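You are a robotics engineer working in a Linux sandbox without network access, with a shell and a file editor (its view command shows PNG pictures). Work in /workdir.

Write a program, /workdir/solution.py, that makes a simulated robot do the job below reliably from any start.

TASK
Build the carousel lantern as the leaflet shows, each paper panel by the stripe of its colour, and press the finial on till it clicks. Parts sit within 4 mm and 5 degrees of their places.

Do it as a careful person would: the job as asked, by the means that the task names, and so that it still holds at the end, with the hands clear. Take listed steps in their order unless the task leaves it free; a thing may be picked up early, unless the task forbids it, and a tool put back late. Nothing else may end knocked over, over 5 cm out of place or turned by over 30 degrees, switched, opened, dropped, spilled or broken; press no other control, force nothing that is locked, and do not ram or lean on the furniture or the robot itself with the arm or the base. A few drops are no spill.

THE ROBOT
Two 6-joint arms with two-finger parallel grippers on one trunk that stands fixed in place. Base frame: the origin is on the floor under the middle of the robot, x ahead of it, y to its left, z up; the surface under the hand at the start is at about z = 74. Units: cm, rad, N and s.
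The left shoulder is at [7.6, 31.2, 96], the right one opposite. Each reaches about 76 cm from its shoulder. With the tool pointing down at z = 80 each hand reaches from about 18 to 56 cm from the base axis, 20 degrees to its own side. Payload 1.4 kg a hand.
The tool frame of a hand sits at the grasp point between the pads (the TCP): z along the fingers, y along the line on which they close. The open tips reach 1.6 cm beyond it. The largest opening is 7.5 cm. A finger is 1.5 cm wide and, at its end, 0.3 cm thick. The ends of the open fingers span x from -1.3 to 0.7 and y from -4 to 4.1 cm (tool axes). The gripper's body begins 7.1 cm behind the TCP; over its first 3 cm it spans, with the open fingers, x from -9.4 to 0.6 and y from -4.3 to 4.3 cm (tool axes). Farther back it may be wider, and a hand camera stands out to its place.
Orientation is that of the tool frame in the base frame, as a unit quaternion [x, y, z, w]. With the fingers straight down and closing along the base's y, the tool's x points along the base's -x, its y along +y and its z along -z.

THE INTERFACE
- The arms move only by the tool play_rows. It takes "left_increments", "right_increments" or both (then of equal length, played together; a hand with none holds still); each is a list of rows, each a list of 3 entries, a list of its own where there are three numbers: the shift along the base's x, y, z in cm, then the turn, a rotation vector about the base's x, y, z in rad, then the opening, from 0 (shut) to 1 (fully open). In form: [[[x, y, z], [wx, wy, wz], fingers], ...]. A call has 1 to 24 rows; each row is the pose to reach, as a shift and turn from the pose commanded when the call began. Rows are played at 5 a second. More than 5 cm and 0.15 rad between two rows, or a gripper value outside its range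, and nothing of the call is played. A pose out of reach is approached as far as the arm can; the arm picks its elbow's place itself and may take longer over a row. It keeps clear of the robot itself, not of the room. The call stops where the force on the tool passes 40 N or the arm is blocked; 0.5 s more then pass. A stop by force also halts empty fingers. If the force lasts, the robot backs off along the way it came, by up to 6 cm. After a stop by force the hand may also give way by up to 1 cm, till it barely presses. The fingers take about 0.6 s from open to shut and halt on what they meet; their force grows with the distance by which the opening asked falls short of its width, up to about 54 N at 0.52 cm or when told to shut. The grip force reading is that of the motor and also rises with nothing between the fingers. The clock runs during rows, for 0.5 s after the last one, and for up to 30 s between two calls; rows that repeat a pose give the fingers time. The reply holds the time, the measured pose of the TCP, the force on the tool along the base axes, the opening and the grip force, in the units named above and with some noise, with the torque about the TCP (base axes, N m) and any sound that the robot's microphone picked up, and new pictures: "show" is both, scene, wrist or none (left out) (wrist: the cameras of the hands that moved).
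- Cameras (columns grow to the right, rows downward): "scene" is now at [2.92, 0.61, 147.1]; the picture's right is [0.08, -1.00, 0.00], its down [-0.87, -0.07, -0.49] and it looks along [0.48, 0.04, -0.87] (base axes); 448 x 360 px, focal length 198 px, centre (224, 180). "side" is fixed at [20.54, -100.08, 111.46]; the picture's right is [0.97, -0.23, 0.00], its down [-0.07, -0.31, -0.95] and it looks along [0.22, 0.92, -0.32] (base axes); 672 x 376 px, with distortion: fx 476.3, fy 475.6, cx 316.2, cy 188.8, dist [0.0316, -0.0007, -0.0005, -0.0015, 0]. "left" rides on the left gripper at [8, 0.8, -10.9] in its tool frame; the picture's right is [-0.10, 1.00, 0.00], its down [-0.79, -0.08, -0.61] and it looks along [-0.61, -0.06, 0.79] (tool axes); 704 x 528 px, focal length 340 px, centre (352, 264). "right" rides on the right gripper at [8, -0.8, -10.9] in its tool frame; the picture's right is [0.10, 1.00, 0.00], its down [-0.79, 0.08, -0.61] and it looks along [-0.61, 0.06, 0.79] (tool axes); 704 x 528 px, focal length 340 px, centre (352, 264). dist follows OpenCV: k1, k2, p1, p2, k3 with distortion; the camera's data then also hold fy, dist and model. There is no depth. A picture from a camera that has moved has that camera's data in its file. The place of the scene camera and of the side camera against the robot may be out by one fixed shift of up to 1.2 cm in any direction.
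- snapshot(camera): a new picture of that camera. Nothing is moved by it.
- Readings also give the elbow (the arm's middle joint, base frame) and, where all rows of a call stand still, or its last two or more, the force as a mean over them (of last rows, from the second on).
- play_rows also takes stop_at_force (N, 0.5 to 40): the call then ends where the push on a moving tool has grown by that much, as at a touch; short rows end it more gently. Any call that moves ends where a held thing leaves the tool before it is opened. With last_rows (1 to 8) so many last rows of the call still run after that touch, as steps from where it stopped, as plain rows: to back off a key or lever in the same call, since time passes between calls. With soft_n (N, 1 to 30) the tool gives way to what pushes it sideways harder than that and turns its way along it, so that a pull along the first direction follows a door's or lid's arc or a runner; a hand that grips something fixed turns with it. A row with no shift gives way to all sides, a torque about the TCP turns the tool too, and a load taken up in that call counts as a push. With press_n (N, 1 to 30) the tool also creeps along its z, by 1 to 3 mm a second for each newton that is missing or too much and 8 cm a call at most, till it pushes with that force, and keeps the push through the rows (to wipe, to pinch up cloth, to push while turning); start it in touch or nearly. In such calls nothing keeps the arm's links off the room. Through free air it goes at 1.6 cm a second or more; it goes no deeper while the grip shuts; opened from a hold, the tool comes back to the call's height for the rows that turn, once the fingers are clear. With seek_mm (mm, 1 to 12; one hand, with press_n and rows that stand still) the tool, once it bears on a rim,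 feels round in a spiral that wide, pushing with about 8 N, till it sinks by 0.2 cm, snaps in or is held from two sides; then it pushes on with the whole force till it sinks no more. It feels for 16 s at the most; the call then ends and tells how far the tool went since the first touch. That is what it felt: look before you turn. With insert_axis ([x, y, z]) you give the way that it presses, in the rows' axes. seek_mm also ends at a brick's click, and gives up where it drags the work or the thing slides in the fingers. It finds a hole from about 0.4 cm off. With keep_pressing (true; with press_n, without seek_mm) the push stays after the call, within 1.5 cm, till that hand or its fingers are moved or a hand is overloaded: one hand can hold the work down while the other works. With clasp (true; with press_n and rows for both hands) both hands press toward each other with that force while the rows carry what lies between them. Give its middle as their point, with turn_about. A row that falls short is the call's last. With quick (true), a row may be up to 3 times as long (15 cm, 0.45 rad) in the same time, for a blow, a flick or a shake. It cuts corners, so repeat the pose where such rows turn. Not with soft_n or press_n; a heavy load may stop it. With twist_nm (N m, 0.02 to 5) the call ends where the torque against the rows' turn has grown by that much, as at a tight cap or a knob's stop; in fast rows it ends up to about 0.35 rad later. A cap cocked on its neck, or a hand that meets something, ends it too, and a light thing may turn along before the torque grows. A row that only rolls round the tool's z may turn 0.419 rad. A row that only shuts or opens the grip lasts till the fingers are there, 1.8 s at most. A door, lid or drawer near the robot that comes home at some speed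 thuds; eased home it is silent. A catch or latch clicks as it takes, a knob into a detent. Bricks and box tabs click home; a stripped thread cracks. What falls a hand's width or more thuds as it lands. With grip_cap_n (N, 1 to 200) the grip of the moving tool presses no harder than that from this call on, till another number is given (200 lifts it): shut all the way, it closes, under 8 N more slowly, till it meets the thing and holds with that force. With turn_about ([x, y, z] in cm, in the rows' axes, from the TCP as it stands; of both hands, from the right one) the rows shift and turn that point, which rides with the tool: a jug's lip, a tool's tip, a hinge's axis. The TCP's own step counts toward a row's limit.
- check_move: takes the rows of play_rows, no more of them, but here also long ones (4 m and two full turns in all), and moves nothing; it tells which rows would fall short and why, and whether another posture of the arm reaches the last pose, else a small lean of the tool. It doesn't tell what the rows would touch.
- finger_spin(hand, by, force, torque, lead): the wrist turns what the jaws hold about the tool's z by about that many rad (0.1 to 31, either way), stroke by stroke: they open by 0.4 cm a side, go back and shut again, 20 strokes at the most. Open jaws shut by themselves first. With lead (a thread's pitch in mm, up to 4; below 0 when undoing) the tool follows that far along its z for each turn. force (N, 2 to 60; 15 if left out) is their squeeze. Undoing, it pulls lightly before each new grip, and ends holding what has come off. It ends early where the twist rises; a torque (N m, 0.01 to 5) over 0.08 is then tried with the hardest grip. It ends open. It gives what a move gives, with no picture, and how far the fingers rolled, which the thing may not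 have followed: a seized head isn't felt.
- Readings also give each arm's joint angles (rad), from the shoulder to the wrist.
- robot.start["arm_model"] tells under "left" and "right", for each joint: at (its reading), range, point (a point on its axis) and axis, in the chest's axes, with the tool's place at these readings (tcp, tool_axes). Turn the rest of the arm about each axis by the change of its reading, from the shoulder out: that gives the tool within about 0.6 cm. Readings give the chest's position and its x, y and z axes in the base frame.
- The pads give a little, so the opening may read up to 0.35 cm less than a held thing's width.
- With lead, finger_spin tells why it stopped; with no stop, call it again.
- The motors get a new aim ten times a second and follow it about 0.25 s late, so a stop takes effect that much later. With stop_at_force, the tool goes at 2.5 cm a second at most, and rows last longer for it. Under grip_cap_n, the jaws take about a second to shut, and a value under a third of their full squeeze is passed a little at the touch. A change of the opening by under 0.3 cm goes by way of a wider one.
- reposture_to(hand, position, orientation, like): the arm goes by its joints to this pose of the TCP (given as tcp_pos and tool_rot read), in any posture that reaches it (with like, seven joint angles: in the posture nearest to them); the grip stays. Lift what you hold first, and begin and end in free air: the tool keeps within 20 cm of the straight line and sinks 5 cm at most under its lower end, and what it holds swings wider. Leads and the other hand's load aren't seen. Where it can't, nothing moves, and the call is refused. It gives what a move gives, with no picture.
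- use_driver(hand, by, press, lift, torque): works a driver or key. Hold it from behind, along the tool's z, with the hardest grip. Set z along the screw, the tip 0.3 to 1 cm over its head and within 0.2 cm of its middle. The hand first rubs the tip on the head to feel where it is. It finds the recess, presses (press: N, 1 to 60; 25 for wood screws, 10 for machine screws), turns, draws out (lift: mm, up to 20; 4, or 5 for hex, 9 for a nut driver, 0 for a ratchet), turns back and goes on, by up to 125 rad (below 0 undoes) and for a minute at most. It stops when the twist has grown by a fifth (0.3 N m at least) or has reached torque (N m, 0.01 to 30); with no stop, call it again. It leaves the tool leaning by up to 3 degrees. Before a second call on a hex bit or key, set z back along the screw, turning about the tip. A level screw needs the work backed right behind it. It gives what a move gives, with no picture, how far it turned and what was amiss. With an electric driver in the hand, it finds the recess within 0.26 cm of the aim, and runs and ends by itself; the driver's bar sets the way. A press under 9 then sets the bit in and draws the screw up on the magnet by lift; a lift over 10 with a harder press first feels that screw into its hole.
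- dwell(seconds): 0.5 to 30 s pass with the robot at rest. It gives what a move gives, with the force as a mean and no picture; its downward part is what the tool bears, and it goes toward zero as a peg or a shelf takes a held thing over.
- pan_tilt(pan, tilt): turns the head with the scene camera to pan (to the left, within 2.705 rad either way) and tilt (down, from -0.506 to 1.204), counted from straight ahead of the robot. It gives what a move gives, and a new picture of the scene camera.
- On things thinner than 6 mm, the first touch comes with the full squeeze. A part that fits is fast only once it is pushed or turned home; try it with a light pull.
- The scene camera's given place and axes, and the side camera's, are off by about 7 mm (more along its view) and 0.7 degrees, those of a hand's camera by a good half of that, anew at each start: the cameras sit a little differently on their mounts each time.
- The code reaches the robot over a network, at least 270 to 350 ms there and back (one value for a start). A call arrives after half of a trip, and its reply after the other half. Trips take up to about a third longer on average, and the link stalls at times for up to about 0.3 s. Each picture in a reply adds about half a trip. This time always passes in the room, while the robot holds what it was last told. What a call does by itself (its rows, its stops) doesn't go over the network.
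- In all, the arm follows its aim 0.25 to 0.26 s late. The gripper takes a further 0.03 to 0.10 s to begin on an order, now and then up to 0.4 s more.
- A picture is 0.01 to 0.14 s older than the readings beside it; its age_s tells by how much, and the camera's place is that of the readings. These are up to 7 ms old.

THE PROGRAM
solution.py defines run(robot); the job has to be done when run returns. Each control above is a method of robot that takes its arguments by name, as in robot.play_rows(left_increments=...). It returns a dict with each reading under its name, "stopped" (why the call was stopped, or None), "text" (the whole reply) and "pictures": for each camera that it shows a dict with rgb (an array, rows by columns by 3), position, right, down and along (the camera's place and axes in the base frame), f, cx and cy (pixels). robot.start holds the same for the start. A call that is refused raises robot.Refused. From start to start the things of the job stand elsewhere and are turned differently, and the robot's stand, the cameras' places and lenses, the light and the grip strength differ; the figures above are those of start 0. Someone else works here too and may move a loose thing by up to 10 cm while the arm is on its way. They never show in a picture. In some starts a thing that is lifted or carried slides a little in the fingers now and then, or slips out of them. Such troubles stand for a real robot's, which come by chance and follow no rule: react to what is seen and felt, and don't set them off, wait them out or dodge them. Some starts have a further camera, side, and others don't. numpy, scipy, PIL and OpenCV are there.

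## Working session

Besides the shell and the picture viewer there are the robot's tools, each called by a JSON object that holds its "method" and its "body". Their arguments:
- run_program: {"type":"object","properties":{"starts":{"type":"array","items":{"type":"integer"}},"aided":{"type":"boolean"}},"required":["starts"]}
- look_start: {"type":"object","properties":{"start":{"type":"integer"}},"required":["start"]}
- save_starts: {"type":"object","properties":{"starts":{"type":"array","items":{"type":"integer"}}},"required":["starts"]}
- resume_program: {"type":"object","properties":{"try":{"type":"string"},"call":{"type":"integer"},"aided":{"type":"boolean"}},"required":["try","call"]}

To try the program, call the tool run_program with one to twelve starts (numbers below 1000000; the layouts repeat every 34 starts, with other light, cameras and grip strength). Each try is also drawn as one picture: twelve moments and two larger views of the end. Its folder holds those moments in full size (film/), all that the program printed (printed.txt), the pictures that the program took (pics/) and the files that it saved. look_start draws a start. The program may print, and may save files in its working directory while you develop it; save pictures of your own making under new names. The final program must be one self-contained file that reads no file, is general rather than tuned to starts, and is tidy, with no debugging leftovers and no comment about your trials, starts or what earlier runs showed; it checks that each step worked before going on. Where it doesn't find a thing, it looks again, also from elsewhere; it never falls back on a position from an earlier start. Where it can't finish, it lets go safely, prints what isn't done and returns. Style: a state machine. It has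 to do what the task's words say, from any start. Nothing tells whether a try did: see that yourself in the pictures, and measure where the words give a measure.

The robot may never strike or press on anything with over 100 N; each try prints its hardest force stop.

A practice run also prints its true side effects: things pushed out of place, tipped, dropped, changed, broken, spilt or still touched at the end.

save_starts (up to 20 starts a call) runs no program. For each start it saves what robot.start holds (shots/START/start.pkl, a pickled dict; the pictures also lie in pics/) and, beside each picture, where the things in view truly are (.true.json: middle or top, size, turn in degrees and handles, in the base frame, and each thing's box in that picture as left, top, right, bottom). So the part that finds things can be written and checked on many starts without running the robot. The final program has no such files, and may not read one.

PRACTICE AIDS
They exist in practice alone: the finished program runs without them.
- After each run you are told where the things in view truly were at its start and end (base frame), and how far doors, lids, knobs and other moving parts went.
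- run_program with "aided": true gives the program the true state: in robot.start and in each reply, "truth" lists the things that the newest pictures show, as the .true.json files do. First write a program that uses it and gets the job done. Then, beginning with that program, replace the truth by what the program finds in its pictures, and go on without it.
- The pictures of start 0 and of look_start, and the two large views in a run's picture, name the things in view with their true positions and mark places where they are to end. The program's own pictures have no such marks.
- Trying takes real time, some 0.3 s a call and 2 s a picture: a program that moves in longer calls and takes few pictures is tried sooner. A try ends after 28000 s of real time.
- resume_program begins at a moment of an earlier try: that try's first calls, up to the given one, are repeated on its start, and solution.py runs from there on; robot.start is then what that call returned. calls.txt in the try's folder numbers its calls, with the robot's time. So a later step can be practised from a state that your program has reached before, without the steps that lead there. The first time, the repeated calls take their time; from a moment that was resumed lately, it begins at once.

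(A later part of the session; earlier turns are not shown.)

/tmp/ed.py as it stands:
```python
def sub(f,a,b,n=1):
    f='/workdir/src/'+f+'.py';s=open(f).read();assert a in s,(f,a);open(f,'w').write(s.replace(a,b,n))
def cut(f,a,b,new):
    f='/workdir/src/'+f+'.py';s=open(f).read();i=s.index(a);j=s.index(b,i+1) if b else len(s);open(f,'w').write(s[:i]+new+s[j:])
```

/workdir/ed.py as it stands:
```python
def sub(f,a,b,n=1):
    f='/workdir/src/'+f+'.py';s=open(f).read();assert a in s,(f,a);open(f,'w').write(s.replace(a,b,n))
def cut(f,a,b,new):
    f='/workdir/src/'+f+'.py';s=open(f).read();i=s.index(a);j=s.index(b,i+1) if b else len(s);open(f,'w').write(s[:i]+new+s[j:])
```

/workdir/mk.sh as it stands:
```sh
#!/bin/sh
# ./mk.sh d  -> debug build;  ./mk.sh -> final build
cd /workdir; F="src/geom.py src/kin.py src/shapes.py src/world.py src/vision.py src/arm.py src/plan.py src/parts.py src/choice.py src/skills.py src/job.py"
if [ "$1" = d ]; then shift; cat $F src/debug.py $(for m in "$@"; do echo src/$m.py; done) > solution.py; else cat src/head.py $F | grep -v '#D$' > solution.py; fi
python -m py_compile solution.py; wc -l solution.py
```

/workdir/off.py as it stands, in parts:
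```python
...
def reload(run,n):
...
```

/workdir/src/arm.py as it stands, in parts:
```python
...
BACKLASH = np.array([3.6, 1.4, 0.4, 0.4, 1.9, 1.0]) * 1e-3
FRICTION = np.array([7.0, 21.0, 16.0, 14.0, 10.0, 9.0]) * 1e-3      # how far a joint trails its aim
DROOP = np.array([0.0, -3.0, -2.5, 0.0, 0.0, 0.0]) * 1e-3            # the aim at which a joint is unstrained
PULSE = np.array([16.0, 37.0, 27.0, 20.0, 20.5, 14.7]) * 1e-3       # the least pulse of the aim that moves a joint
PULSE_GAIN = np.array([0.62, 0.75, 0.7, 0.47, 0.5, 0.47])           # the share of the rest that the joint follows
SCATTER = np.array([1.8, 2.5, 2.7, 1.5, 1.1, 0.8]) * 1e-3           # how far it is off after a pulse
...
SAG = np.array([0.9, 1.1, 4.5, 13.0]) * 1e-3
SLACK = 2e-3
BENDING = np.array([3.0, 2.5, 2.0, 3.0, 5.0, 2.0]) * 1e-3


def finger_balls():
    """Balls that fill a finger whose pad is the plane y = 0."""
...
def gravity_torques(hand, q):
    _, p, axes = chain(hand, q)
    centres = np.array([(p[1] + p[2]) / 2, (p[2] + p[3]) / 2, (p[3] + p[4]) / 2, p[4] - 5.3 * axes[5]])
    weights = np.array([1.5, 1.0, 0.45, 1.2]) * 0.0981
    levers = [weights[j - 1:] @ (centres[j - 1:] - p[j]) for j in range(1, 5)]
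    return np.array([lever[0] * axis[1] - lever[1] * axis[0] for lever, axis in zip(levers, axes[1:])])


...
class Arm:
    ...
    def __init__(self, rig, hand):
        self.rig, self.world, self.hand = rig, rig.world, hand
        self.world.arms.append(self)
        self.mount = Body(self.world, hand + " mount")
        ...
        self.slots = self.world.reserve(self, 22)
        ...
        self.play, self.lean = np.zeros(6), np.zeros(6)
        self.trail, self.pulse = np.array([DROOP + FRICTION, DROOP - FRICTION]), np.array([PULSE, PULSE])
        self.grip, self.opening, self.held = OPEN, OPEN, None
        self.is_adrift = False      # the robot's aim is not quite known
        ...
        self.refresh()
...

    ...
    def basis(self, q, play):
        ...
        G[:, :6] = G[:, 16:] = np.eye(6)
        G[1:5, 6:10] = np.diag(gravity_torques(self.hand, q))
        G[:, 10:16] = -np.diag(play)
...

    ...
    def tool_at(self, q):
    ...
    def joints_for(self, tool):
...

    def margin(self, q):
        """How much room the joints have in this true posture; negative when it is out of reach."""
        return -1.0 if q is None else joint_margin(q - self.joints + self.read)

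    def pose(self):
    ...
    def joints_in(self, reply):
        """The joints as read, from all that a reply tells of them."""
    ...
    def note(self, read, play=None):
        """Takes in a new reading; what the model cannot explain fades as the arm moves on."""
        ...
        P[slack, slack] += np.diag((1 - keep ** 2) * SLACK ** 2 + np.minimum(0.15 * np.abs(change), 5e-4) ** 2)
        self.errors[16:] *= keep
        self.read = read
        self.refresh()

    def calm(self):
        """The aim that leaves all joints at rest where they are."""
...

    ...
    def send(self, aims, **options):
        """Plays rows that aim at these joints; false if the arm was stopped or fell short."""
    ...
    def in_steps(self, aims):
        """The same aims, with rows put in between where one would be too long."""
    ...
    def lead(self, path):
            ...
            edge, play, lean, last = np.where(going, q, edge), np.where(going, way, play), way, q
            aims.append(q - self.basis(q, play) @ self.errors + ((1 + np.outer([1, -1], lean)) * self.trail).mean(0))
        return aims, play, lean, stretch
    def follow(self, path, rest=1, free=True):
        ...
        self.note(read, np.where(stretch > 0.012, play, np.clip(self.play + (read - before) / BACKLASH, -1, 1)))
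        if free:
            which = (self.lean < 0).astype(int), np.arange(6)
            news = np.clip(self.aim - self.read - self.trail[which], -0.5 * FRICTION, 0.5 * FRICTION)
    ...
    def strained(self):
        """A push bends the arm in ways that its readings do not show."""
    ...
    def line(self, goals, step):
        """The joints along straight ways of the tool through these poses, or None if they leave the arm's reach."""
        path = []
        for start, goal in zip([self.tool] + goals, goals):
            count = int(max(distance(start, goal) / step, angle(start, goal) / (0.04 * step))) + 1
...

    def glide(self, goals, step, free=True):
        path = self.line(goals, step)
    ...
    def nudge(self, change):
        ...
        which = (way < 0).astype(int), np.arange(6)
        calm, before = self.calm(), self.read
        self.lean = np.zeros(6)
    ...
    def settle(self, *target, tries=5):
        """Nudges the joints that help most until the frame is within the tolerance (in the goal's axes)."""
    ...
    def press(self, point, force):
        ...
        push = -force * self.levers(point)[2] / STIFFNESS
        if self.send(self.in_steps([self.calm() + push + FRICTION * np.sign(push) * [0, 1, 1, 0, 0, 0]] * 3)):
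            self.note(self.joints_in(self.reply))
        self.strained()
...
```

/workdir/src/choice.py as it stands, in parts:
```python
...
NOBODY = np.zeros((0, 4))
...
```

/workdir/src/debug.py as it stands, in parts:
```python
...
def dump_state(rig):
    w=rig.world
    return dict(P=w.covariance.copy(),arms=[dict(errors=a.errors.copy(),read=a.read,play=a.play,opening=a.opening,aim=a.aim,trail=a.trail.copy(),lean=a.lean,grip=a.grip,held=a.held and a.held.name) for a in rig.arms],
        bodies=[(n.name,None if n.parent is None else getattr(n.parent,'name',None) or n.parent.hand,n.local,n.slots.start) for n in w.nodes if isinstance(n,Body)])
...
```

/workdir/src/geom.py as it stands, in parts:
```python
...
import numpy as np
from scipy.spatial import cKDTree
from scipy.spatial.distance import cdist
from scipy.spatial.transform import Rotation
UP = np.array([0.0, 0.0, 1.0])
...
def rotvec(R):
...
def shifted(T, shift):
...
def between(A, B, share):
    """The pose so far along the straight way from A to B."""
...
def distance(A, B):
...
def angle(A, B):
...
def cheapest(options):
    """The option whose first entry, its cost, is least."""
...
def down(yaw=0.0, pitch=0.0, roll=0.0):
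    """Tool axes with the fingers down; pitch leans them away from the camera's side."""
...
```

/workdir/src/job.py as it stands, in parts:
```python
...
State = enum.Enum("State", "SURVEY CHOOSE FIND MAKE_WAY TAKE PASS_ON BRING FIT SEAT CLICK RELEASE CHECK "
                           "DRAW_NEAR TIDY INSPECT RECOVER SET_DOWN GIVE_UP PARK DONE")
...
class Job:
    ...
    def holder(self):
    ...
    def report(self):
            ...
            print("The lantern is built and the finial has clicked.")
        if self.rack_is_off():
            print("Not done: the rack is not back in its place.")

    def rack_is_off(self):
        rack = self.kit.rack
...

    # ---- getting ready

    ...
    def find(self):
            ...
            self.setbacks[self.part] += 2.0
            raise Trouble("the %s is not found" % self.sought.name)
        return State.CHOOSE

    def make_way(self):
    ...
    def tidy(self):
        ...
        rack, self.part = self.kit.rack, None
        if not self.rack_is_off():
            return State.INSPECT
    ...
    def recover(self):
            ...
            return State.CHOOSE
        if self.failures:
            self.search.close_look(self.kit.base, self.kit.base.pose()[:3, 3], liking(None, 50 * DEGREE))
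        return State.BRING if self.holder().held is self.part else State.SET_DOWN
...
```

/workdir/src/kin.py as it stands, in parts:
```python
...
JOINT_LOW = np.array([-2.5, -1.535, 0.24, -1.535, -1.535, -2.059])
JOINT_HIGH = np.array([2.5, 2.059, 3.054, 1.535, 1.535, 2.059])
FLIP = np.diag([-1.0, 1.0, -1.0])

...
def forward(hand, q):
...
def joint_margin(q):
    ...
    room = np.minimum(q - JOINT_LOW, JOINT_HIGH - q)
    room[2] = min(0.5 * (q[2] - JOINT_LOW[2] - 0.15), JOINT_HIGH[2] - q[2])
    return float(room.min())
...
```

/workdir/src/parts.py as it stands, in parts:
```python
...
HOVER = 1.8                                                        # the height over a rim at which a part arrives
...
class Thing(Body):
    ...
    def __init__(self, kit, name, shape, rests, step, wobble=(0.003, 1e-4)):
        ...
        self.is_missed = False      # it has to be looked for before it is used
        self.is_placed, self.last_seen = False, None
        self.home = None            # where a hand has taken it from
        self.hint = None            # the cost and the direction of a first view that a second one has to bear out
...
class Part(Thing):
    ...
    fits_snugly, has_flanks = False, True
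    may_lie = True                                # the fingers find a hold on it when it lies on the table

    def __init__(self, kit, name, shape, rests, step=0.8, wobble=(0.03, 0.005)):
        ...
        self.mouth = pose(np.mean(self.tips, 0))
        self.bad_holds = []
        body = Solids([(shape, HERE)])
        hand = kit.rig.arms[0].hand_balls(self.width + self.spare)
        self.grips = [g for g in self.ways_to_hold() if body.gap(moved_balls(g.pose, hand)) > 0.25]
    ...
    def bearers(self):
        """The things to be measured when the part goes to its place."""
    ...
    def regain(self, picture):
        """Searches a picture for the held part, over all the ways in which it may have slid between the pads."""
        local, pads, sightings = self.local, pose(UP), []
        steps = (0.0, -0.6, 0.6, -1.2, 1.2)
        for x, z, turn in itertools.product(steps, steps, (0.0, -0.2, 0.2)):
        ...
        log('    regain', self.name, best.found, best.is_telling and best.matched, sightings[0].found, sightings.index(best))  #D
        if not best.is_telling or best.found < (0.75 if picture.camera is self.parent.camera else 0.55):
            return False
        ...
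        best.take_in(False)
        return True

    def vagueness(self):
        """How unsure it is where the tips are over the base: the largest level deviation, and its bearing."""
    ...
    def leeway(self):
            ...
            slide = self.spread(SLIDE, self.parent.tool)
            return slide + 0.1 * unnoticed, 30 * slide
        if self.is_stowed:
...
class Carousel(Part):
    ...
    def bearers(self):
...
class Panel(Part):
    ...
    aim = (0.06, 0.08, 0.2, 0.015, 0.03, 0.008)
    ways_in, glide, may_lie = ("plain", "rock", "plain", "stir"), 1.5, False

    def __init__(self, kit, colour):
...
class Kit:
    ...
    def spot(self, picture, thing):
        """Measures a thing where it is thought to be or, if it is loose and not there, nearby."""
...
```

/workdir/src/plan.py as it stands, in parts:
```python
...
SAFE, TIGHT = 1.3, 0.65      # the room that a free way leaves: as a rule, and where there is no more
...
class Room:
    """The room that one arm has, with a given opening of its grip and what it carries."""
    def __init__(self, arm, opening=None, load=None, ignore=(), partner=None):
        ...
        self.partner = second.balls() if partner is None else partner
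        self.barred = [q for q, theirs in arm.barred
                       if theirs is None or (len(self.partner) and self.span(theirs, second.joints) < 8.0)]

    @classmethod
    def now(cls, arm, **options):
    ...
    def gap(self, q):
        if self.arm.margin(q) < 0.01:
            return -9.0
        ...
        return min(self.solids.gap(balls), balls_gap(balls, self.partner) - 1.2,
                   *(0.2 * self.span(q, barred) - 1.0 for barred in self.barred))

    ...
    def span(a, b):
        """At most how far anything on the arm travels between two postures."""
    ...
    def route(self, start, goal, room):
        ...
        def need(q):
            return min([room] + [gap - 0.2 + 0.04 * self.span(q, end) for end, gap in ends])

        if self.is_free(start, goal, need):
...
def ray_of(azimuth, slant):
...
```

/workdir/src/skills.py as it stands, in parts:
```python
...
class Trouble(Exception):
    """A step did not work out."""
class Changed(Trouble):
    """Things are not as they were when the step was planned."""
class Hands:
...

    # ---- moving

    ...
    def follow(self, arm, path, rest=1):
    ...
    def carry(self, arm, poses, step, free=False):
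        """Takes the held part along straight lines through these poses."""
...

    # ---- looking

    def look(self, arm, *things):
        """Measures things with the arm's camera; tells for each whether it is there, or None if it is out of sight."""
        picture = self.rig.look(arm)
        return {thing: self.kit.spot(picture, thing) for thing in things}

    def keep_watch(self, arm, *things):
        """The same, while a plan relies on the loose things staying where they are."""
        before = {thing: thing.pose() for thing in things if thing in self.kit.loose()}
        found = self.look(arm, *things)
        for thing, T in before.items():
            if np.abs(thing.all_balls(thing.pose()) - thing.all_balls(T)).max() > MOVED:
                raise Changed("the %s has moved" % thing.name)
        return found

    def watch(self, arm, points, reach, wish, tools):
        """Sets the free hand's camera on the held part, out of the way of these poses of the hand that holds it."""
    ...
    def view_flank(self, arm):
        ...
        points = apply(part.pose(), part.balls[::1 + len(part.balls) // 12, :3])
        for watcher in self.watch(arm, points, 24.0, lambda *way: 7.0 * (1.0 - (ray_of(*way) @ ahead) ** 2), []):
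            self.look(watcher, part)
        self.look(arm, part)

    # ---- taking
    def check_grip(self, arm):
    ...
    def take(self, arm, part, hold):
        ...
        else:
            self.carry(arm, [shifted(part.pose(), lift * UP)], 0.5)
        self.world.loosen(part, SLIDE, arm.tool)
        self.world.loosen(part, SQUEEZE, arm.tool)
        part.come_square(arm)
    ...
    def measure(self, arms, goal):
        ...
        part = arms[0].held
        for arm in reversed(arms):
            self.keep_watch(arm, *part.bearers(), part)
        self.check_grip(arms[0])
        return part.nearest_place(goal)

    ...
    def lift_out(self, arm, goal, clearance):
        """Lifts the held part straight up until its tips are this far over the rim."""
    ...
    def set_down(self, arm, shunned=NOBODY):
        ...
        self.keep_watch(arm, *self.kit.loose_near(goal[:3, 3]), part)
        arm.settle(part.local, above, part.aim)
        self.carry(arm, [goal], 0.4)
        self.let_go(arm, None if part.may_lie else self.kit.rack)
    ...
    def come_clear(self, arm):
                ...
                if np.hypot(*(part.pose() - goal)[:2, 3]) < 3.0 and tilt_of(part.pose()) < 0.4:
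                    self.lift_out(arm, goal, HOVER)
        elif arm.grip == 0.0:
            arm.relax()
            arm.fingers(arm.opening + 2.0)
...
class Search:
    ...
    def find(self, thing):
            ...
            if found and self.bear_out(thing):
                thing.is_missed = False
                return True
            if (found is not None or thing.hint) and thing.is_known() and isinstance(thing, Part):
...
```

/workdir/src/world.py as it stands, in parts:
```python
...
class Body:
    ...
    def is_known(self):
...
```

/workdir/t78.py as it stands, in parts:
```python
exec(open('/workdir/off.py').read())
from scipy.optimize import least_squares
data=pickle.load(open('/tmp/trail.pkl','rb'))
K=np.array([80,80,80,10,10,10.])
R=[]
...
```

```bash
cd /workdir; export OMP_NUM_THREADS=1 OPENBLAS_NUM_THREADS=1; awk '$1>=1296 && $1<=1335' runs/017_start58/log.txt | cut -c1-200; grep -n "BOARD_TOP\|def rack_shape" -A0 src/shapes.py | head; sed -n '/def rack_shape/,/^def /p' src/shapes.py
```

```text
1297   PIC 294 right call 720
1297     see rack 0.65 chi 0 len 949 sh 0.28 far 0.7 mm[0.7 -0.4 0.2] deg[0.0 0.0 -0.1]
1297     see red panel 0.92 chi 5 len 222 sh 0.68 far 2.1 mm[-0.8 -1.1 -0.2] deg[0.1 3.0 0.3]
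1300   PIC 295 right call 722
1300     see rack 0.46 chi 2 len 931 sh 0.26 far 1.4 mm[-1.2 0.3 -1.3] deg[-0.1 0.1 0.0]
1300     see red panel 0.75 chi 38 len 268 sh 0.70 far 1.7 mm[0.6 -0.1 1.3] deg[-0.1 0.1 -0.1]
1302     nudge [ -0.    0.    5.9 -12.1  20.1  -8. ] [-2.1 -0.7 -0.6 -4.6 27.6 -7.4] [15.3 39.9 27.3 19.2 24.4  9.2]
1304     nudge [ -0.    0.    8.7 -11.7  -9.9  -2. ] [ -0.2  -1.6  13.3 -15.4 -13.6  -0.5] [15.3 39.9 31.1 25.6 23.3  9.6]
1304 set mm[0.7 -0.9 -0.6] deg[-0.6 -1.1 -0.2]
1306 grip red panel 0.30 59.50
1306   PIC 296 right call 726
1306     see red panel 0.80 chi 0 len 227 sh 0.45 far 0.8 mm[0.7 -0.1 0.3] deg[-0.0 0.2 -0.0]
1309   PIC 297 right call 728
1309     see red panel 0.81 chi 1 len 238 sh 0.45 far 1.3 mm[1.3 -1.2 -0.2] deg[-0.7 -0.5 0.6]
1309 held mm[1.2 0.5 -0.6] deg[0.1 -1.8 0.7]
1309 == BRING red panel cpu 284.30
1309 way 1.77 1.77 1 slack 0.00
1309   path right 4 gap 0.67 from -0.42
1318   PIC 298 right call 732
1321   PIC 299 right call 734
1321     see base 0.94 chi 0 len 104 sh 0.03 far 0.8 mm[-0.4 -1.1 -0.6] deg[-0.1 0.1 -0.1]
1321     see red panel 0.84 chi 1 len 224 sh 0.48 far 1.0 mm[-1.0 -2.1 -0.7] deg[-0.8 0.4 -0.2]
1321   path left 2 gap 3.10 from 3.04
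1333   PIC 300 left call 737
1333     see base 0.91 chi 1 len 1583 sh 0.80 far 1.9 mm[1.6 2.0 1.1] deg[-0.1 -0.1 0.3]
1333     see red panel 0.93 chi 3 len 881 sh 0.74 far 0.7 mm[0.0 3.4 1.5] deg[1.7 0.1 -0.0]
1333   PIC 301 right call 738
1333     see base 0.94 chi 2 len 121 sh 0.03 far 0.6 mm[0.4 -0.2 0.1] deg[0.0 -0.0 -0.0]
1333     see red panel 0.82 chi 4 len 231 sh 0.52 far 0.4 mm[-0.1 0.0 -0.1] deg[0.0 0.0 0.0]
1333 == FIT red panel cpu 291.76
143:BOARD_TOP = 74.8
--
183:def rack_shape():
def rack_shape():
    s = board_shape()
    s.block((SPINDLE_AT[0] - 1.2, SPINDLE_AT[1] - 1.2, 0), (SPINDLE_AT[0] + 1.2, SPINDLE_AT[1] + 1.2, TENON), "bamboo")
    s.patch(np.linspace(-11, 11, 6), [-15, -11, -8], [0], "bamboo", 0.5)
    s.patch([-11.5], [-3, 2, 7, 12, 15], [0], "bamboo", 0.5)
    s.patch([-14], np.linspace(-15, 15, 7), [-0.8], "bamboo", -0.5)
    s.patch(np.linspace(-11, 11, 6), [-18], [-0.8], "bamboo", -0.5)
    for x, y, side in itertools.product(RACK_SLOTS, (PANEL_Y - 4.5, PANEL_Y + 4.5), (-0.56, 0.56)):
        s.block((x + side - 0.25, y - 0.8, 0), (x + side + 0.25, y + 0.8, 2.5), "bamboo")
    return s.done()


def bar_shape():
```

```bash
cd /workdir; export OMP_NUM_THREADS=1 OPENBLAS_NUM_THREADS=1; cat > t83.py <<'E'
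exec(open('/workdir/off.py').read())
log=lambda *a:None
for run,ns,hand,name in (('017_58',(296,297),'right','red panel'),):
  for n in ns:
    pic,B=reload(run,n);arm=B[hand];print(n,B[name].pose()[:3,3],arm.read,arm.aim-arm.read,forward(hand,arm.aim)[:3,3],forward(hand,arm.read)[:3,3])
E
python t83.py; grep -n "" runs/017_start58/calls.txt | sed -n 724,733p | cut -c1-400; ls runs/017_start58/film | head -20
```

```text
296 [44.527 24.447 74.904] [0.782 1.132 0.768 0.41  0.556 0.373] [ 0.001  0.005 -0.015  0.007  0.004  0.006] [46.793 21.074 87.105] [46.761 20.918 86.898]
297 [43.739 23.406 75.267] [0.781 1.154 0.673 0.54  0.553 0.391] [-0.    -0.006 -0.046  0.014  0.006 -0.017] [46.739 20.805 89.41 ] [46.432 20.328 87.424]
724:724 1303.9 s play_rows
725:725 1305.9 s play_rows
726:726 1306.3 s snapshot
727:727 1309.2 s play_rows
728:728 1309.6 s snapshot
729:729 1311.0 s check_move
730:730 1316.6 s play_rows
731:731 1317.7 s play_rows
732:732 1318.0 s snapshot
733:733 1320.7 s play_rows
00_0s.png
01_54s.png
02_133s.png
03_197s.png
04_310s.png
05_617s.png
06_765s.png
07_1048s.png
08_1294s.png
09_1591s.png
10_2173s.png
11_2292s.png
```

```bash
cd /workdir; cat > e20.py <<'E'
exec(open('/workdir/ed.py').read())
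sub('geom',"from scipy.spatial import cKDTree\n","from scipy.optimize import least_squares\nfrom scipy.spatial import cKDTree\n")
# ---- F1, F2
cut('arm',"FRICTION = np.array","PULSE_GAIN",'''FRICTION = np.array([[4.1, 4.5, 3.1, 7.8, 9.6, 9.7],                 # how far a joint trails its aim: without load,
                     [0.0, 1.8, 2.0, 6.7, 13.0, 0.0]]) * 1e-3       # and more for each N m
DROOP = np.array([0.0, -0.3, -0.65, 0.0, -6.0, 0.0]) * 1e-3          # the aim at which it is unstrained, for each N m
PULSE = np.array([[13.0, 9.8, 8.0, 13.1, 15.9, 13.0],                # the least pulse of the aim that moves a joint,
                  [0.0, 2.7, 2.7, 5.4, 22.0, 0.0]]) * 1e-3          # likewise
''')
sub('arm',"SLACK = 2e-3\n",'''SLACK = 2e-3
BOTH_WAYS = np.array([[1.0], [-1.0]])
STRAIGHT = 0.8                                                      # an elbow bent less makes much of small errors,
STRETCH = np.array([0.0, -0.5, 1.0, -0.5, 0.0, 0.0])                # and the joints then stray in this way
''')
sub('arm','''    return np.array([lever[0] * axis[1] - lever[1] * axis[0] for lever, axis in zip(levers, axes[1:])])
''','''    return np.array([0.0, *(lever[0] * axis[1] - lever[1] * axis[0] for lever, axis in zip(levers, axes[1:])), 0.0])
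''')
sub('arm',"G[1:5, 6:10] = np.diag(gravity_torques(self.hand, q))","G[:, 6:10] = np.diag(gravity_torques(self.hand, q))[:, 1:5]")
sub('arm','''        self.trail, self.pulse = np.array([DROOP + FRICTION, DROOP - FRICTION]), np.array([PULSE, PULSE])
''','''        self.more_trail, self.more_pulse, self.drift = np.zeros((2, 6)), np.zeros((2, 6)), 0.0      # learnt on the way
''')
sub('arm','''        self.errors[16:] *= keep
''','''        self.errors[16:] *= keep
        self.drift *= keep
''')
cut('arm',"    def calm(self):","    # ---- moving",'''    def by_load(self, table, q):
        return table[0] + table[1] * np.abs(gravity_torques(self.hand, q))

    def trail(self, q):
        """How far each joint trails its aim in this posture: on its way up, and on its way down."""
        middle = DROOP * gravity_torques(self.hand, q) + self.drift * STRETCH
        return middle + BOTH_WAYS * self.by_load(FRICTION, q) + self.more_trail

    def calm(self):
        """The aim that leaves all joints at rest where they are."""
        return self.read + self.trail(self.read).mean(0)

    def note_drift(self):
        """Takes in how much farther from its aim a nearly straight elbow rests than its friction explains."""
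        if self.read[2] < STRAIGHT:
            off, (high, low) = self.aim[2] - self.read[2], self.trail(self.read)[:, 2]
            self.drift = float(np.clip(self.drift + off - np.clip(off, low, high), -0.08, 0.08))

''')
sub('arm',"((1 + np.outer([1, -1], lean)) * self.trail).mean(0))","((1 + BOTH_WAYS * lean) * self.trail(q)).mean(0))")
cut('arm',"        if free:\n            which","        return True\n\n    def strained",'''        if not free:
            self.strained()
        elif read[2] < STRAIGHT:
            self.note_drift()
        else:
            which, bound = ((self.lean < 0).astype(int), np.arange(6)), 0.5 * self.by_load(FRICTION, read)
            self.more_trail[which] += 0.15 * (stretch > 0.03) * np.clip(self.aim - read - self.trail(read)[which], -bound, bound)
''')
cut('arm',"        calm, before = self.calm(), self.read","        return True\n\n    def levers",'''        calm, before, usual = self.calm(), self.read, self.by_load(PULSE, self.read)
        pulse, self.lean = usual + self.more_pulse[which], np.zeros(6)
        if not self.send(self.in_steps([calm, calm + way * pulse + wanted / PULSE_GAIN, calm + wanted])):
            return False
        self.note(self.joints_in(self.reply))
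        self.note_drift()
        log('    nudge', wanted * 1e3, (self.read - before) * 1e3, pulse * 1e3, 'drift', 1e3 * self.drift)  #D
        short = way * (wanted - self.read + before) / PULSE_GAIN
        self.more_pulse[which] = np.clip(self.more_pulse[which] + 0.3 * short, -0.4 * usual, 0.4 * usual)
''')
sub('arm','''        if self.send(self.in_steps([self.calm() + push + FRICTION * np.sign(push) * [0, 1, 1, 0, 0, 0]] * 3)):
''','''        push += self.by_load(FRICTION, self.read) * np.sign(push) * [0, 1, 1, 0, 0, 0]
        if self.send(self.in_steps([self.calm() + push] * 3)):
''')
# ---- F4
sub('arm','''    def margin(self, q):
''','''    def joints_near(self, tool, start):
        """The joints for a tool pose; where it is just out of reach, those that come nearest to it; else None."""
        q = self.joints_for(tool)
        if self.margin(q) > 0.012:
            return q

        def miss(joints):
            T = self.tool_at(joints)
            return np.concatenate([T[:3, 3] - tool[:3, 3], 7.0 * rotvec(T[:3, :3] @ tool[:3, :3].T)])

        bounds = np.array([JOINT_LOW + [0, 0, LEAST_BEND, 0, 0, 0], JOINT_HIGH]) + 0.012 * BOTH_WAYS + self.joints - self.read
        fit = least_squares(miss, np.clip(start, *bounds), bounds=bounds, xtol=1e-4)
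        return fit.x if np.linalg.norm(fit.fun) < 0.6 else None

    def margin(self, q):
''')
sub('kin',"FLIP = np.diag","LEAST_BEND = 0.15      # how far the elbow is kept from being stretched\nFLIP = np.diag")
sub('kin',"JOINT_LOW[2] - 0.15)","JOINT_LOW[2] - LEAST_BEND)")
cut('arm',"        path = []\n        for start, goal in zip([self.tool]","    def glide",'''        path = [self.joints]
        for start, goal in zip([self.tool] + goals, goals):
            count = int(max(distance(start, goal) / step, angle(start, goal) / (0.04 * step))) + 1
            for k in range(count):
                path.append(self.joints_near(between(start, goal, (k + 1) / count), path[-1]))
                if path[-1] is None:
                    return None
        return path[1:]

''')
# ---- F3
cut('plan',"        self.barred = [q for q","    @classmethod",'''        self.least_margin = min(0.01, arm.margin(arm.joints) - 0.005)
        self.barred = [(q, min(1.0, 0.2 * self.span(q, arm.joints) - SAFE)) for q, theirs in arm.barred
                       if theirs is None or (len(self.partner) and self.span(theirs, second.joints) < 8.0)]

''')
sub('plan',"if self.arm.margin(q) < 0.01:","if self.arm.margin(q) < self.least_margin:")
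sub('plan',"*(0.2 * self.span(q, barred) - 1.0 for barred in self.barred))","*(0.2 * self.span(q, barred) - size for barred, size in self.barred))")
sub('plan','''            return min([room] + [gap - 0.2 + 0.04 * self.span(q, end) for end, gap in ends])
''','''            spans = [(self.span(q, end), gap) for end, gap in ends]
            return min([room] + [min(max(gap, 0.0) + 0.04 * span, gap + 0.2 * room * span) - 0.2 for span, gap in spans])
''')
sub('skills','''    # ---- looking

    def look(self, arm''','''    def lift_clear(self, arm):
        """Lifts the held part straight up for as long as that gets it farther from what it stood in."""
        for _ in range(4):
            room = Room.now(arm, partner=NOBODY)
            here, options = room.gap(arm.joints), []
            for rise in (1.5, 2.5, 4.0, 5.5) if here < 0.6 else ():
                path = arm.line([shifted(arm.tool, rise * UP)], 0.5)
                if path and min(map(room.gap, path)) > here - 0.3 and room.gap(path[-1]) > max(here, 0.0) + 0.3:
                    options.append((-min(room.gap(path[-1]), SAFE), path))
            log('  lift_clear', here, [(round(-c, 2), len(p)) for c, p in options])  #D
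            if not options or not arm.follow(cheapest(options)[1], free=False):
                break
        self.check_grip(arm)

    # ---- looking

    def look(self, arm''')
sub('skills','''            self.carry(arm, [shifted(part.pose(), lift * UP)], 0.5)
''','''            self.carry(arm, [shifted(part.pose(), lift * UP)], 0.5)
            self.lift_clear(arm)
''')
sub('skills','''                    self.lift_out(arm, goal, HOVER)
''','''                    self.lift_out(arm, goal, HOVER)
            self.lift_clear(arm)
''')
# ---- F5
sub('parts',"        self.is_placed, self.last_seen = False, None\n","        self.misses = 0             # how many pictures in a row have not shown it where it should be\n        self.is_placed, self.last_seen = False, None\n")
sub('skills','''        return {thing: self.kit.spot(picture, thing) for thing in things}
''','''        found = {thing: self.kit.spot(picture, thing) for thing in things}
        for thing in things:
            thing.misses = 0 if found[thing] else thing.misses + (found[thing] is False)
        return found

    def check_carriers(self):
        """The rack and the base are looked for when they have been missed too often."""
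        for thing, allowed in ((self.kit.rack, 1), (self.kit.base, 4)):
            if thing.misses > allowed:
                thing.misses, thing.is_missed = 0, True
                raise Changed("the %s is not seen where it was" % thing.name)
''')
sub('skills','''                raise Changed("the %s has moved" % thing.name)
        return found
''','''                raise Changed("the %s has moved" % thing.name)
        self.check_carriers()
        return found
''')
sub('skills','''        found = self.look(arm, *things)
        if not any(found.values())''','''        found = self.look(arm, *things)
        self.check_carriers()
        if not any(found.values())''')
sub('skills',"                thing.is_missed = False\n","                thing.misses, thing.is_missed = 0, False\n")
sub('job','''            raise Trouble("the %s is not found" % self.sought.name)
        return State.CHOOSE
''','''            raise Trouble("the %s is not found" % self.sought.name)
        return State.CHOOSE if self.holder() is None else State.RECOVER
''')
sub('job','''        if self.failures:
            self.search.close_look''','''        self.sought = next((thing for thing in (self.kit.base, self.kit.rack) if thing.is_missed), None)
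        if self.sought is not None:
            return State.FIND
        if self.failures:
            self.search.close_look''')
# ---- F6
sub('parts',"        self.bad_holds = []\n","        self.bad_holds = []\n        self.is_watched = False      # the free hand's camera has just seen it, which the holder's own does not overrule\n")
sub('parts','''    may_lie = True       ''','''    shows_its_slip = True                         # the camera of the hand that holds it can tell how far it has slid
    may_lie = True       ''')
sub('parts','''        local, pads, sightings = self.local, pose(UP), []
''','''        is_own = picture.camera is self.parent.camera
        if is_own and (self.is_watched or not self.shows_its_slip):
            return False
        local, pads, sightings = self.local, pose(UP), []
''')
sub('parts',"(0.75 if picture.camera is self.parent.camera else 0.55)","(0.75 if is_own else 0.55)")
sub('parts',"return slide + 0.1 * unnoticed, 30 * slide","return slide + 0.1 * unnoticed, 30 * slide * (not self.is_watched)")
sub('parts','''    ways_in, glide, may_lie = ("plain", "rock", "plain", "stir"), 1.5, False
''','''    ways_in, glide, may_lie, shows_its_slip = ("plain", "rock", "plain", "stir"), 1.5, False, False
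''')
sub('skills','''        for watcher in self.watch(arm, points, 24.0, lambda *way: 7.0 * (1.0 - (ray_of(*way) @ ahead) ** 2), []):
            self.look(watcher, part)
        self.look(arm, part)
''','''        self.behold([arm] + self.watch(arm, points, 24.0, lambda *way: 7.0 * (1.0 - (ray_of(*way) @ ahead) ** 2), []))

    def behold(self, arms, *things):
        """Measures these things and the part that the first arm holds; its own camera comes last."""
        part = arms[0].held
        try:
            for arm in reversed(arms):
                part.is_watched = bool(self.keep_watch(arm, *things, part)[part])
        finally:
            part.is_watched = False
''')
sub('skills','''        for arm in reversed(arms):
            self.keep_watch(arm, *part.bearers(), part)
        self.check_grip(arms[0])
''','''        self.behold(arms, *part.bearers())
        self.check_grip(arms[0])
''')
# ---- F7
sub('job','''        if self.rack_is_off():
            print(''','''        if self.rack_offset() > 4.5:
            print(''')
cut('job',"    def rack_is_off(self):","    # ---- getting ready",'''    def rack_offset(self):
        """How far the robot has slid the rack from its place."""
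        rack = self.kit.rack
        return distance(rack.slid @ rack.pose(), rack.pose()) if rack.is_known() else 0.0

''')
sub('job',"        if not self.rack_is_off():","        if self.rack_offset() < 2.5:")
sub('debug',"trail=a.trail.copy()","more_trail=a.more_trail.copy(),drift=a.drift")
E
python e20.py && ./mk.sh d && grep -n "trail\b\|\.pulse" src/*.py | grep -v "^src/ex"
```

```text
3414 solution.py
src/arm.py:73:        self.more_trail, self.more_pulse, self.drift = np.zeros((2, 6)), np.zeros((2, 6)), 0.0      # learnt on the way
src/arm.py:178:    def trail(self, q):
src/arm.py:181:        return middle + BOTH_WAYS * self.by_load(FRICTION, q) + self.more_trail
src/arm.py:185:        return self.read + self.trail(self.read).mean(0)
src/arm.py:190:            off, (high, low) = self.aim[2] - self.read[2], self.trail(self.read)[:, 2]
src/arm.py:261:            aims.append(q - self.basis(q, play) @ self.errors + ((1 + BOTH_WAYS * lean) * self.trail(q)).mean(0))
src/arm.py:278:            self.more_trail[which] += 0.15 * (stretch > 0.03) * np.clip(self.aim - read - self.trail(read)[which], -bound, bound)
src/debug.py:12:    return dict(P=w.covariance.copy(),arms=[dict(errors=a.errors.copy(),read=a.read,play=a.play,opening=a.opening,aim=a.aim,more_trail=a.more_trail.copy(),drift=a.drift,lean=a.lean,grip=a.grip,held=a.held and a.held.name) for a in rig.arms],
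```

```bash
cd /workdir; cat > e21.py <<'E'
exec(open('/workdir/ed.py').read())
sub('arm','''        bounds = np.array([JOINT_LOW + [0, 0, LEAST_BEND, 0, 0, 0], JOINT_HIGH]) + 0.012 * BOTH_WAYS + self.joints - self.read
''','''        low, high = JOINT_LOW + 0.012 + [0, 0, LEAST_BEND + 0.012, 0, 0, 0], JOINT_HIGH - 0.012
        bounds = np.array([low, high]) + self.joints - self.read
''')
sub('skills','''    def check_carriers(self):
        """The rack and the base are looked for when they have been missed too often."""
        for thing, allowed in ((self.kit.rack, 1), (self.kit.base, 4)):
''','''    def check_carriers(self, rack_misses=1):
        """The rack and the base are looked for when they have been missed more often than allowed."""
        for thing, allowed in ((self.kit.rack, rack_misses), (self.kit.base, 4)):
''')
sub('skills','''        arm.settle(part.local, above, part.aim)
''','''        self.check_carriers(0)
        arm.settle(part.local, above, part.aim)
''')
E
python e21.py; for s in 44 49 56 41; do echo "#### $s"; grep -E ">> (FIT|SEAT).*panel|TROUBLE|== BRING.*panel|way " runs/017_start$s/log.txt | awk '/panel/{p=1} p' | grep -v "SEAT" | cut -c1-130; done
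```

```text
#### 44
 764 == BRING green panel cpu 140.23
 764 way 6.08 6.08 1 slack 0.00
 798 >> FIT plain green panel mm[3.0 0.5 -7.1] deg[-0.4 0.5 -0.4] [ 0.3 12.3]
 842 == BRING red panel cpu 149.14
 842 way 0.10 0.10 1 slack 0.00
 888 >> FIT plain red panel mm[-1.2 2.6 -11.7] deg[1.2 1.3 -0.1] [ 0.3 12. ]
 929 == BRING blue panel cpu 156.88
 929 way 0.44 0.44 1 slack 0.00
 968 >> FIT plain blue panel mm[-0.5 -0.9 -12.0] deg[1.6 -1.7 -0.2] [ 0.1 12. ]
1070 == BRING yellow panel cpu 192.36
1070 way 7.63 9.63 1 slack 0.05
1111 >> FIT plain yellow panel mm[0.2 -2.8 -12.9] deg[-3.3 -1.2 0.3] [ 0.3 12.1]
1115 TROUBLE Trouble('the yellow panel sticks on its way down')
1127 == BRING yellow panel cpu 204.14
1127 way 6.76 12.76 1 slack 0.05
1146 >> FIT plain yellow panel mm[-1.5 7.4 -0.4] deg[0.1 -0.8 -0.6] [ 0.8 13. ]
1164 >> FIT rock yellow panel mm[-1.3 13.6 0.3] deg[2.5 -0.9 0.1] [ 1.4 13.3]
1180 >> FIT plain yellow panel mm[-1.1 5.8 -3.7] deg[-2.2 -1.6 -0.8] [ 0.6 12.9]
1198 >> FIT stir yellow panel mm[-2.7 10.5 0.5] deg[0.5 -0.5 -1.0] [ 1.1 13.1]
1212 >> FIT plain yellow panel mm[0.3 9.1 0.5] deg[0.9 -0.6 -0.4] [ 0.9 13.2]
1225 >> FIT rock yellow panel mm[-1.5 8.0 -1.4] deg[-0.6 -0.7 -0.8] [ 0.8 12.9]
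1225 TROUBLE Trouble('the yellow panel does not go into its place')
1237 == BRING yellow panel cpu 220.72
1237 way 7.30 17.30 1 slack 0.05
1256 >> FIT plain yellow panel mm[0.9 0.2 -10.8] deg[-2.0 -1.4 0.1] [ 0.1 12.1]
1315 way 0.00 0.00 1 slack 0.00
1381 way 0.00 0.00 1 slack 0.00
#### 49
 730 == BRING green panel cpu 109.05
 730 way inf 14.03 5 slack 1.00
 757 TROUBLE Changed('the green panel has moved')
 757 == BRING green panel cpu 113.83
 757 way inf 13.97 5 slack 1.00
 791 == BRING green panel cpu 115.56
 791 way 5.88 5.88 1 slack 0.00
 851 >> FIT plain green panel mm[-4.8 -5.5 1.6] deg[-2.9 0.3 -2.0] [ 0.9 13.5]
 893 >> FIT rock green panel mm[-4.0 4.5 -15.7] deg[4.1 2.8 0.7] [ 0.6 11.9]
 930 >> FIT plain green panel mm[2.4 1.5 -9.6] deg[0.1 2.5 -0.5] [ 0.3 12.1]
 934 TROUBLE Trouble('the green panel sticks on its way down')
 945 == BRING green panel cpu 150.37
 945 way 6.23 18.23 1 slack 0.50
 996 >> FIT plain green panel mm[7.0 -1.2 0.8] deg[0.0 -0.5 0.5] [ 0.8 13.1]
1031 >> FIT rock green panel mm[3.6 -3.8 1.2] deg[-0.5 -0.1 0.6] [ 0.6 13.2]
1064 >> FIT plain green panel mm[4.6 -3.8 1.7] deg[-0.8 1.0 -0.6] [ 0.6 13.3]
1098 >> FIT stir green panel mm[-1.4 -1.5 -18.2] deg[0.5 -0.5 0.1] [ 0.2 11.2]
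1146 == BRING red panel cpu 191.81
1146 way 0.00 0.00 1 slack 0.00
1186 >> FIT plain red panel mm[0.8 -1.1 -10.8] deg[-1.6 -1.5 -0.1] [ 0.1 12.1]
1234 == BRING blue panel cpu 198.50
1234 way 0.00 0.00 1 slack 0.00
1274 >> FIT plain blue panel mm[0.7 0.3 -7.1] deg[-1.3 0.3 0.4] [ 0.1 12.4]
1317 == BRING yellow panel cpu 205.51
1317 way inf 20.77 5 slack 1.00
1359 == BRING yellow panel cpu 208.00
1359 way inf 13.60 5 slack 1.00
1380 TROUBLE Changed('the yellow panel has moved')
1380 == BRING yellow panel cpu 211.83
1380 way inf 13.64 5 slack 1.00
1423 == BRING yellow panel cpu 213.58
1423 way 7.41 6.43 5 slack 0.05
1462 == BRING yellow panel cpu 216.03
1462 way 0.00 0.00 1 slack 0.00
1505 >> FIT plain yellow panel mm[-0.1 0.8 -9.3] deg[-1.3 -0.6 -0.0] [ 0.1 12.2]
1551 way 0.43 0.43 1 slack 0.00
1619 way 0.00 0.00 1 slack 0.00
#### 56
1021 == BRING green panel cpu 160.77
1021 way 6.13 6.13 1 slack 0.00
1058 >> FIT plain green panel mm[0.1 0.7 -7.9] deg[0.1 1.8 -0.1] [ 0.1 12.2]
1101 == BRING red panel cpu 171.65
1101 way 0.81 0.81 1 slack 0.00
1152 >> FIT plain red panel mm[0.1 -0.8 -12.3] deg[-0.7 -1.6 -0.4] [ 0.1 11.8]
1199 == BRING blue panel cpu 185.08
1199 way 0.00 0.00 1 slack 0.00
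1234 >> FIT plain blue panel mm[0.1 0.5 -7.2] deg[-0.9 0.5 0.0] [ 0.1 12.4]
1282 == BRING yellow panel cpu 191.96
1282 way 13.98 13.43 5 slack 1.00
1330 == BRING yellow panel cpu 197.78
1330 way 5.42 5.42 1 slack 0.00
1356 TROUBLE Changed('the yellow panel has slid in the fingers')
1356 == BRING yellow panel cpu 206.67
1356 way 6.87 6.87 1 slack 0.00
1398 >> FIT plain yellow panel mm[-3.1 -2.7 -0.6] deg[0.6 0.1 -0.1] [ 0.4 13. ]
1432 >> FIT rock yellow panel mm[-2.8 -3.0 -0.7] deg[-0.4 -0.2 0.2] [ 0.4 13. ]
1458 >> FIT plain yellow panel mm[-2.9 0.2 -1.8] deg[0.5 -0.3 -1.0] [ 0.4 12.9]
1481 >> FIT stir yellow panel mm[5.0 -5.3 -11.6] deg[0.3 -1.5 -0.5] [ 0.8 11.9]
1521 >> FIT plain yellow panel mm[-6.9 1.5 -1.0] deg[-0.1 -0.9 -1.1] [ 0.8 12.9]
1554 >> FIT rock yellow panel mm[-4.4 -4.6 -0.7] deg[0.0 -0.6 0.1] [ 0.7 12.9]
1554 TROUBLE Trouble('the yellow panel does not go into its place')
1566 == BRING yellow panel cpu 275.97
1566 way 6.99 8.05 5 slack 0.00
1603 == BRING yellow panel cpu 278.85
1603 way 0.00 0.00 1 slack 0.00
1639 >> FIT plain yellow panel mm[0.7 -0.7 -8.0] deg[-1.6 -1.2 -0.1] [ 0.1 12.4]
1668 TROUBLE Changed('the top frame has moved')
1685 way 0.04 0.04 1 slack 0.00
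1742 way 0.00 0.00 1 slack 0.00
#### 41
1024 == BRING green panel cpu 223.19
1024 way 9.34 9.34 1 slack 0.00
1076 >> FIT plain green panel mm[1.1 -2.1 -7.3] deg[-0.3 0.6 -0.1] [ 0.2 12.3]
1118 TROUBLE Trouble('the green panel does not sit right')
1148 == BRING green panel cpu 243.44
1148 way 8.61 8.61 1 slack 0.00
1175 >> FIT plain green panel mm[3.1 0.9 -0.5] deg[0.3 0.3 -0.0] [ 0.3 13. ]
1202 >> FIT rock green panel mm[0.7 -0.1 -9.1] deg[-0.4 1.2 0.1] [ 0.1 12.1]
1241 == BRING red panel cpu 259.70
1241 way 0.61 0.61 1 slack 0.00
1295 >> FIT plain red panel mm[4.1 -1.5 1.4] deg[-0.1 -0.9 0.3] [ 0.5 13.1]
1317 >> FIT rock red panel mm[-0.4 -0.4 -6.8] deg[0.3 -0.2 0.1] [ 0.1 12.3]
1360 == BRING blue panel cpu 279.25
1360 way 2.02 2.02 1 slack 0.00
1396 >> FIT plain blue panel mm[0.2 -0.3 -2.7] deg[0.2 -1.1 0.1] [ 0.  12.7]
1431 >> FIT rock blue panel mm[1.1 1.6 -8.4] deg[1.1 -1.1 -0.0] [ 0.2 12.3]
1483 TROUBLE Trouble('the yellow panel cannot be moved on')
1483 == BRING yellow panel cpu 295.07
1483 way 17.29 29.29 1 slack 1.00
1537 >> FIT plain yellow panel mm[0.1 -1.5 -13.2] deg[-2.7 -1.1 0.2] [ 0.2 12. ]
1581 TROUBLE Trouble('the yellow panel does not sit right')
1588 TROUBLE Trouble('the yellow panel is not seen where it was')
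1616 == BRING yellow panel cpu 308.92
1616 way 0.00 0.00 1 slack 0.00
1648 >> FIT plain yellow panel mm[0.4 5.5 -8.5] deg[-1.4 -0.7 -0.1] [ 0.6 12.3]
1662 >> FIT rock yellow panel mm[0.1 -0.7 -11.3] deg[-2.0 -0.3 -0.1] [ 0.1 12.1]
1702 way 0.00 0.00 1 slack 0.00
1772 way 0.00 0.00 1 slack 0.00
```

```bash
cd /workdir; export OMP_NUM_THREADS=1 OPENBLAS_NUM_THREADS=1; awk '$1>=945 && $1<=1000' runs/017_start49/log.txt | grep -E "nudge|lined|FIT|PIC" | cut -c1-170 | head -40; echo; awk '$1>=1356 && $1<=1400' runs/017_start56/log.txt | grep -E "nudge|lined|FIT|PIC" | cut -c1-170 | head -30; echo;  awk '$1>=1127 && $1<=1165' runs/017_start44/log.txt | grep -E "nudge|lined|FIT|PIC" | cut -c1-170 | head -30
```

```text
 945   PIC 228 right call 567
 948   PIC 229 left call 570
 960   PIC 230 right call 573
 960   PIC 231 left call 574
 960 == FIT green panel cpu 156.59
 963   PIC 232 right call 576
 963   PIC 233 left call 577
 974   PIC 234 right call 580
 974   PIC 235 left call 581
 974   lined [ 0.7 -0.5  6. ] [-0.6 -0.7 -0.5]
 977     nudge [  0.  -12.8   0.   -0.   -6.7 -12.5] [  0.6 -11.1  14.3  -8.9  -8.  -15.1] [13.2 46.  27.  24.5 29.7 12.1]
 978     nudge [ 0.  -6.5 -0.   0.   6.4  0. ] [ 0.9 -7.6 -0.5 -0.   3.7  0.1] [13.2 47.  27.  24.5 16.9 14.5]
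 978   PIC 236 right call 584
 978   PIC 237 left call 585
 978   lined [ 0.2  1.1 -2.1] [0.2 0.6 0.1]
 982     nudge [-0.  -0.   0.   3.5  7.8  0. ] [-1.1 -3.9  8.9  1.6  7.4 -1.5] [13.2 49.1 27.  24.5 19.1 14.5]
 983     nudge [-0.   0.  -0.  -4.1 -0.   0. ] [-0.9  0.1 -0.1 -0.1  0.4  0.2] [13.2 49.1 27.  15.8 19.4 14.5]
 985     nudge [-0.   0.  -0.  -4.8 -6.2  0. ] [-1.2  0.2 -1.4  0.6 -4.7  0.2] [13.2 49.1 27.  19.2 28.7 14.5]
 986     nudge [ 0.   0.   0.  -4.7  0.  -1.5] [-0.3 -0.9  1.5 -6.9  0.4  0.1] [13.2 49.1 27.  23.8 19.4  9.9]
 986   PIC 238 right call 590
 986   PIC 239 left call 591
 986   lined [ 0.3  0.7 -3. ] [0.4 0.7 0.6]
 989     nudge [-0.   4.2  0.  -0.  10.6  8.6] [-1.1  5.7  7.4 -2.8 10.   8.8] [13.2 49.1 27.  26.1 19.4 14.5]
 991     nudge [-0.  -7.1 -0.  -2.7 -5.9 -0. ] [-1.3 -5.3 -0.2 -2.5 -6.7  1.5] [13.2 46.4 27.  22.  29.7 14.2]
 992     nudge [ 0.   0.  -0.   0.   7.3 -0. ] [-1.   1.2  2.1  0.4  7.   0.6] [13.2 48.3 27.  26.1 19.9 14.2]
 994     nudge [ 0.   0.  -0.  -3.8 -6.8 -0. ] [ 0.2 -1.4  4.9 -5.2 -4.5  0.2] [13.2 48.3 27.  22.2 29.  14.2]
 996   PIC 240 right call 597
 996   PIC 241 left call 598
 996 >> FIT plain green panel mm[7.0 -1.2 0.8] deg[0.0 -0.5 0.5] [ 0.8 13.1]
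 999 == FIT green panel cpu 166.48

1356   PIC 308 right call 793
1356   PIC 309 left call 794
1360   PIC 310 left call 797
1372   PIC 311 right call 800
1372   PIC 312 left call 801
1372 == FIT yellow panel cpu 215.45
1375   PIC 313 right call 803
1375   PIC 314 left call 804
1386   PIC 315 right call 807
1386   PIC 316 left call 808
1386   lined [-2.4 -0.   2.9] [-0.8  0.4 -0.4]
1388     nudge [-0.  -4.8 -0.  -4.9 -9.3  0. ] [-1.3  3.2 -4.8  1.5 -9.7  2.2] [10.7 26.7 21.6 23.6 24.6 16.2]
1390     nudge [-0.  -6.8  0.  -4.6  0.  -4.8] [-0.4  0.5 -7.1 -2.3 -0.4 -5.5] [10.7 30.9 21.6 29.  21.6 11.7]
1391     nudge [-0.  -0.   0.   3.5  0.  -2.1] [-2.5  0.1 -0.4  5.6  1.2 -0.9] [10.7 21.7 21.6 24.4 21.6 11.1]
1391   PIC 317 right call 812
1391   PIC 318 left call 813
1391   lined [-0.8 -0.   1.2] [-0.8  0.4  0.2]
1394     nudge [ 0.   0.  -0.   0.   0.   7.1] [-1.2  0.8 -2.5  3.3  1.2 10.5] [10.7 21.7 21.6 22.7 21.6 16.2]
1394   PIC 319 right call 815
1394   PIC 320 left call 816
1394   lined [ 0.3 -0.   0.5] [-0.8 -0.1  0.1]
1398   PIC 321 right call 818
1398   PIC 322 left call 819
1398 >> FIT plain yellow panel mm[-3.1 -2.7 -0.6] deg[0.6 0.1 -0.1] [ 0.4 13. ]

1127   PIC 287 left call 689
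1129   PIC 288 right call 692
1137   PIC 289 left call 695
1137   PIC 290 right call 696
1137 == FIT yellow panel cpu 208.26
1140   PIC 291 left call 698
1140   PIC 292 right call 699
1140   lined [ 1.2 -0.3  4.9] [0.4 0.4 0.4]
1142     nudge [  0.  -14.9  -0.    0.    0.    8.5] [  1.2 -14.5  -3.6   3.8   2.1  10. ] [16.  25.  27.  13.8 15.8 15.7]
1142   PIC 293 left call 701
1142   PIC 294 right call 702
1142   lined [-0.3  0.2 -0.9] [-0.3  0.5  0.2]
1146   PIC 295 left call 704
1146   PIC 296 right call 705
1146 >> FIT plain yellow panel mm[-1.5 7.4 -0.4] deg[0.1 -0.8 -0.6] [ 0.8 13. ]
1149 == FIT yellow panel cpu 209.10
1151   PIC 297 left call 708
1151   PIC 298 right call 709
1151   lined [ 2.3  1.7 -0.3] [-0.1 -0.3 -0.3]
1153     nudge [ 0.   7.8 -0.  -5.9 -8.6  7.8] [  3.   10.9  -2.7   0.3 -10.3   6.8] [16.  20.4 27.  21.3 18.5 14.4]
1155     nudge [-0.  -6.2  0.  -5.4  0.  -3. ] [ 0.4 -2.2 -0.5 -3.8  0.5 -2.8] [16.  25.2 27.  26.6 15.8 18.7]
1155   PIC 299 left call 712
1155   PIC 300 right call 713
1155   lined [-0.6 -0.1 -0.2] [-0.2  0.3  0.3]
1157     nudge [-0.   0.  -0.   0.   6.7  0. ] [-2.7  1.3 -1.1  0.1  9.3 -0.3] [16.  20.4 27.  13.8 15.8 15.3]
1159     nudge [-0.   0.   0.   0.  -0.   5.9] [ 0.   0.  -0.1 -0.1  0.   4.8] [16.  20.4 27.  13.8 13.7 15.3]
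1159   PIC 301 left call 716
1159   PIC 302 right call 717
1159   lined [-0.2 -0.   0.1] [-0.1  0.5 -0. ]
1164   PIC 303 left call 719
```

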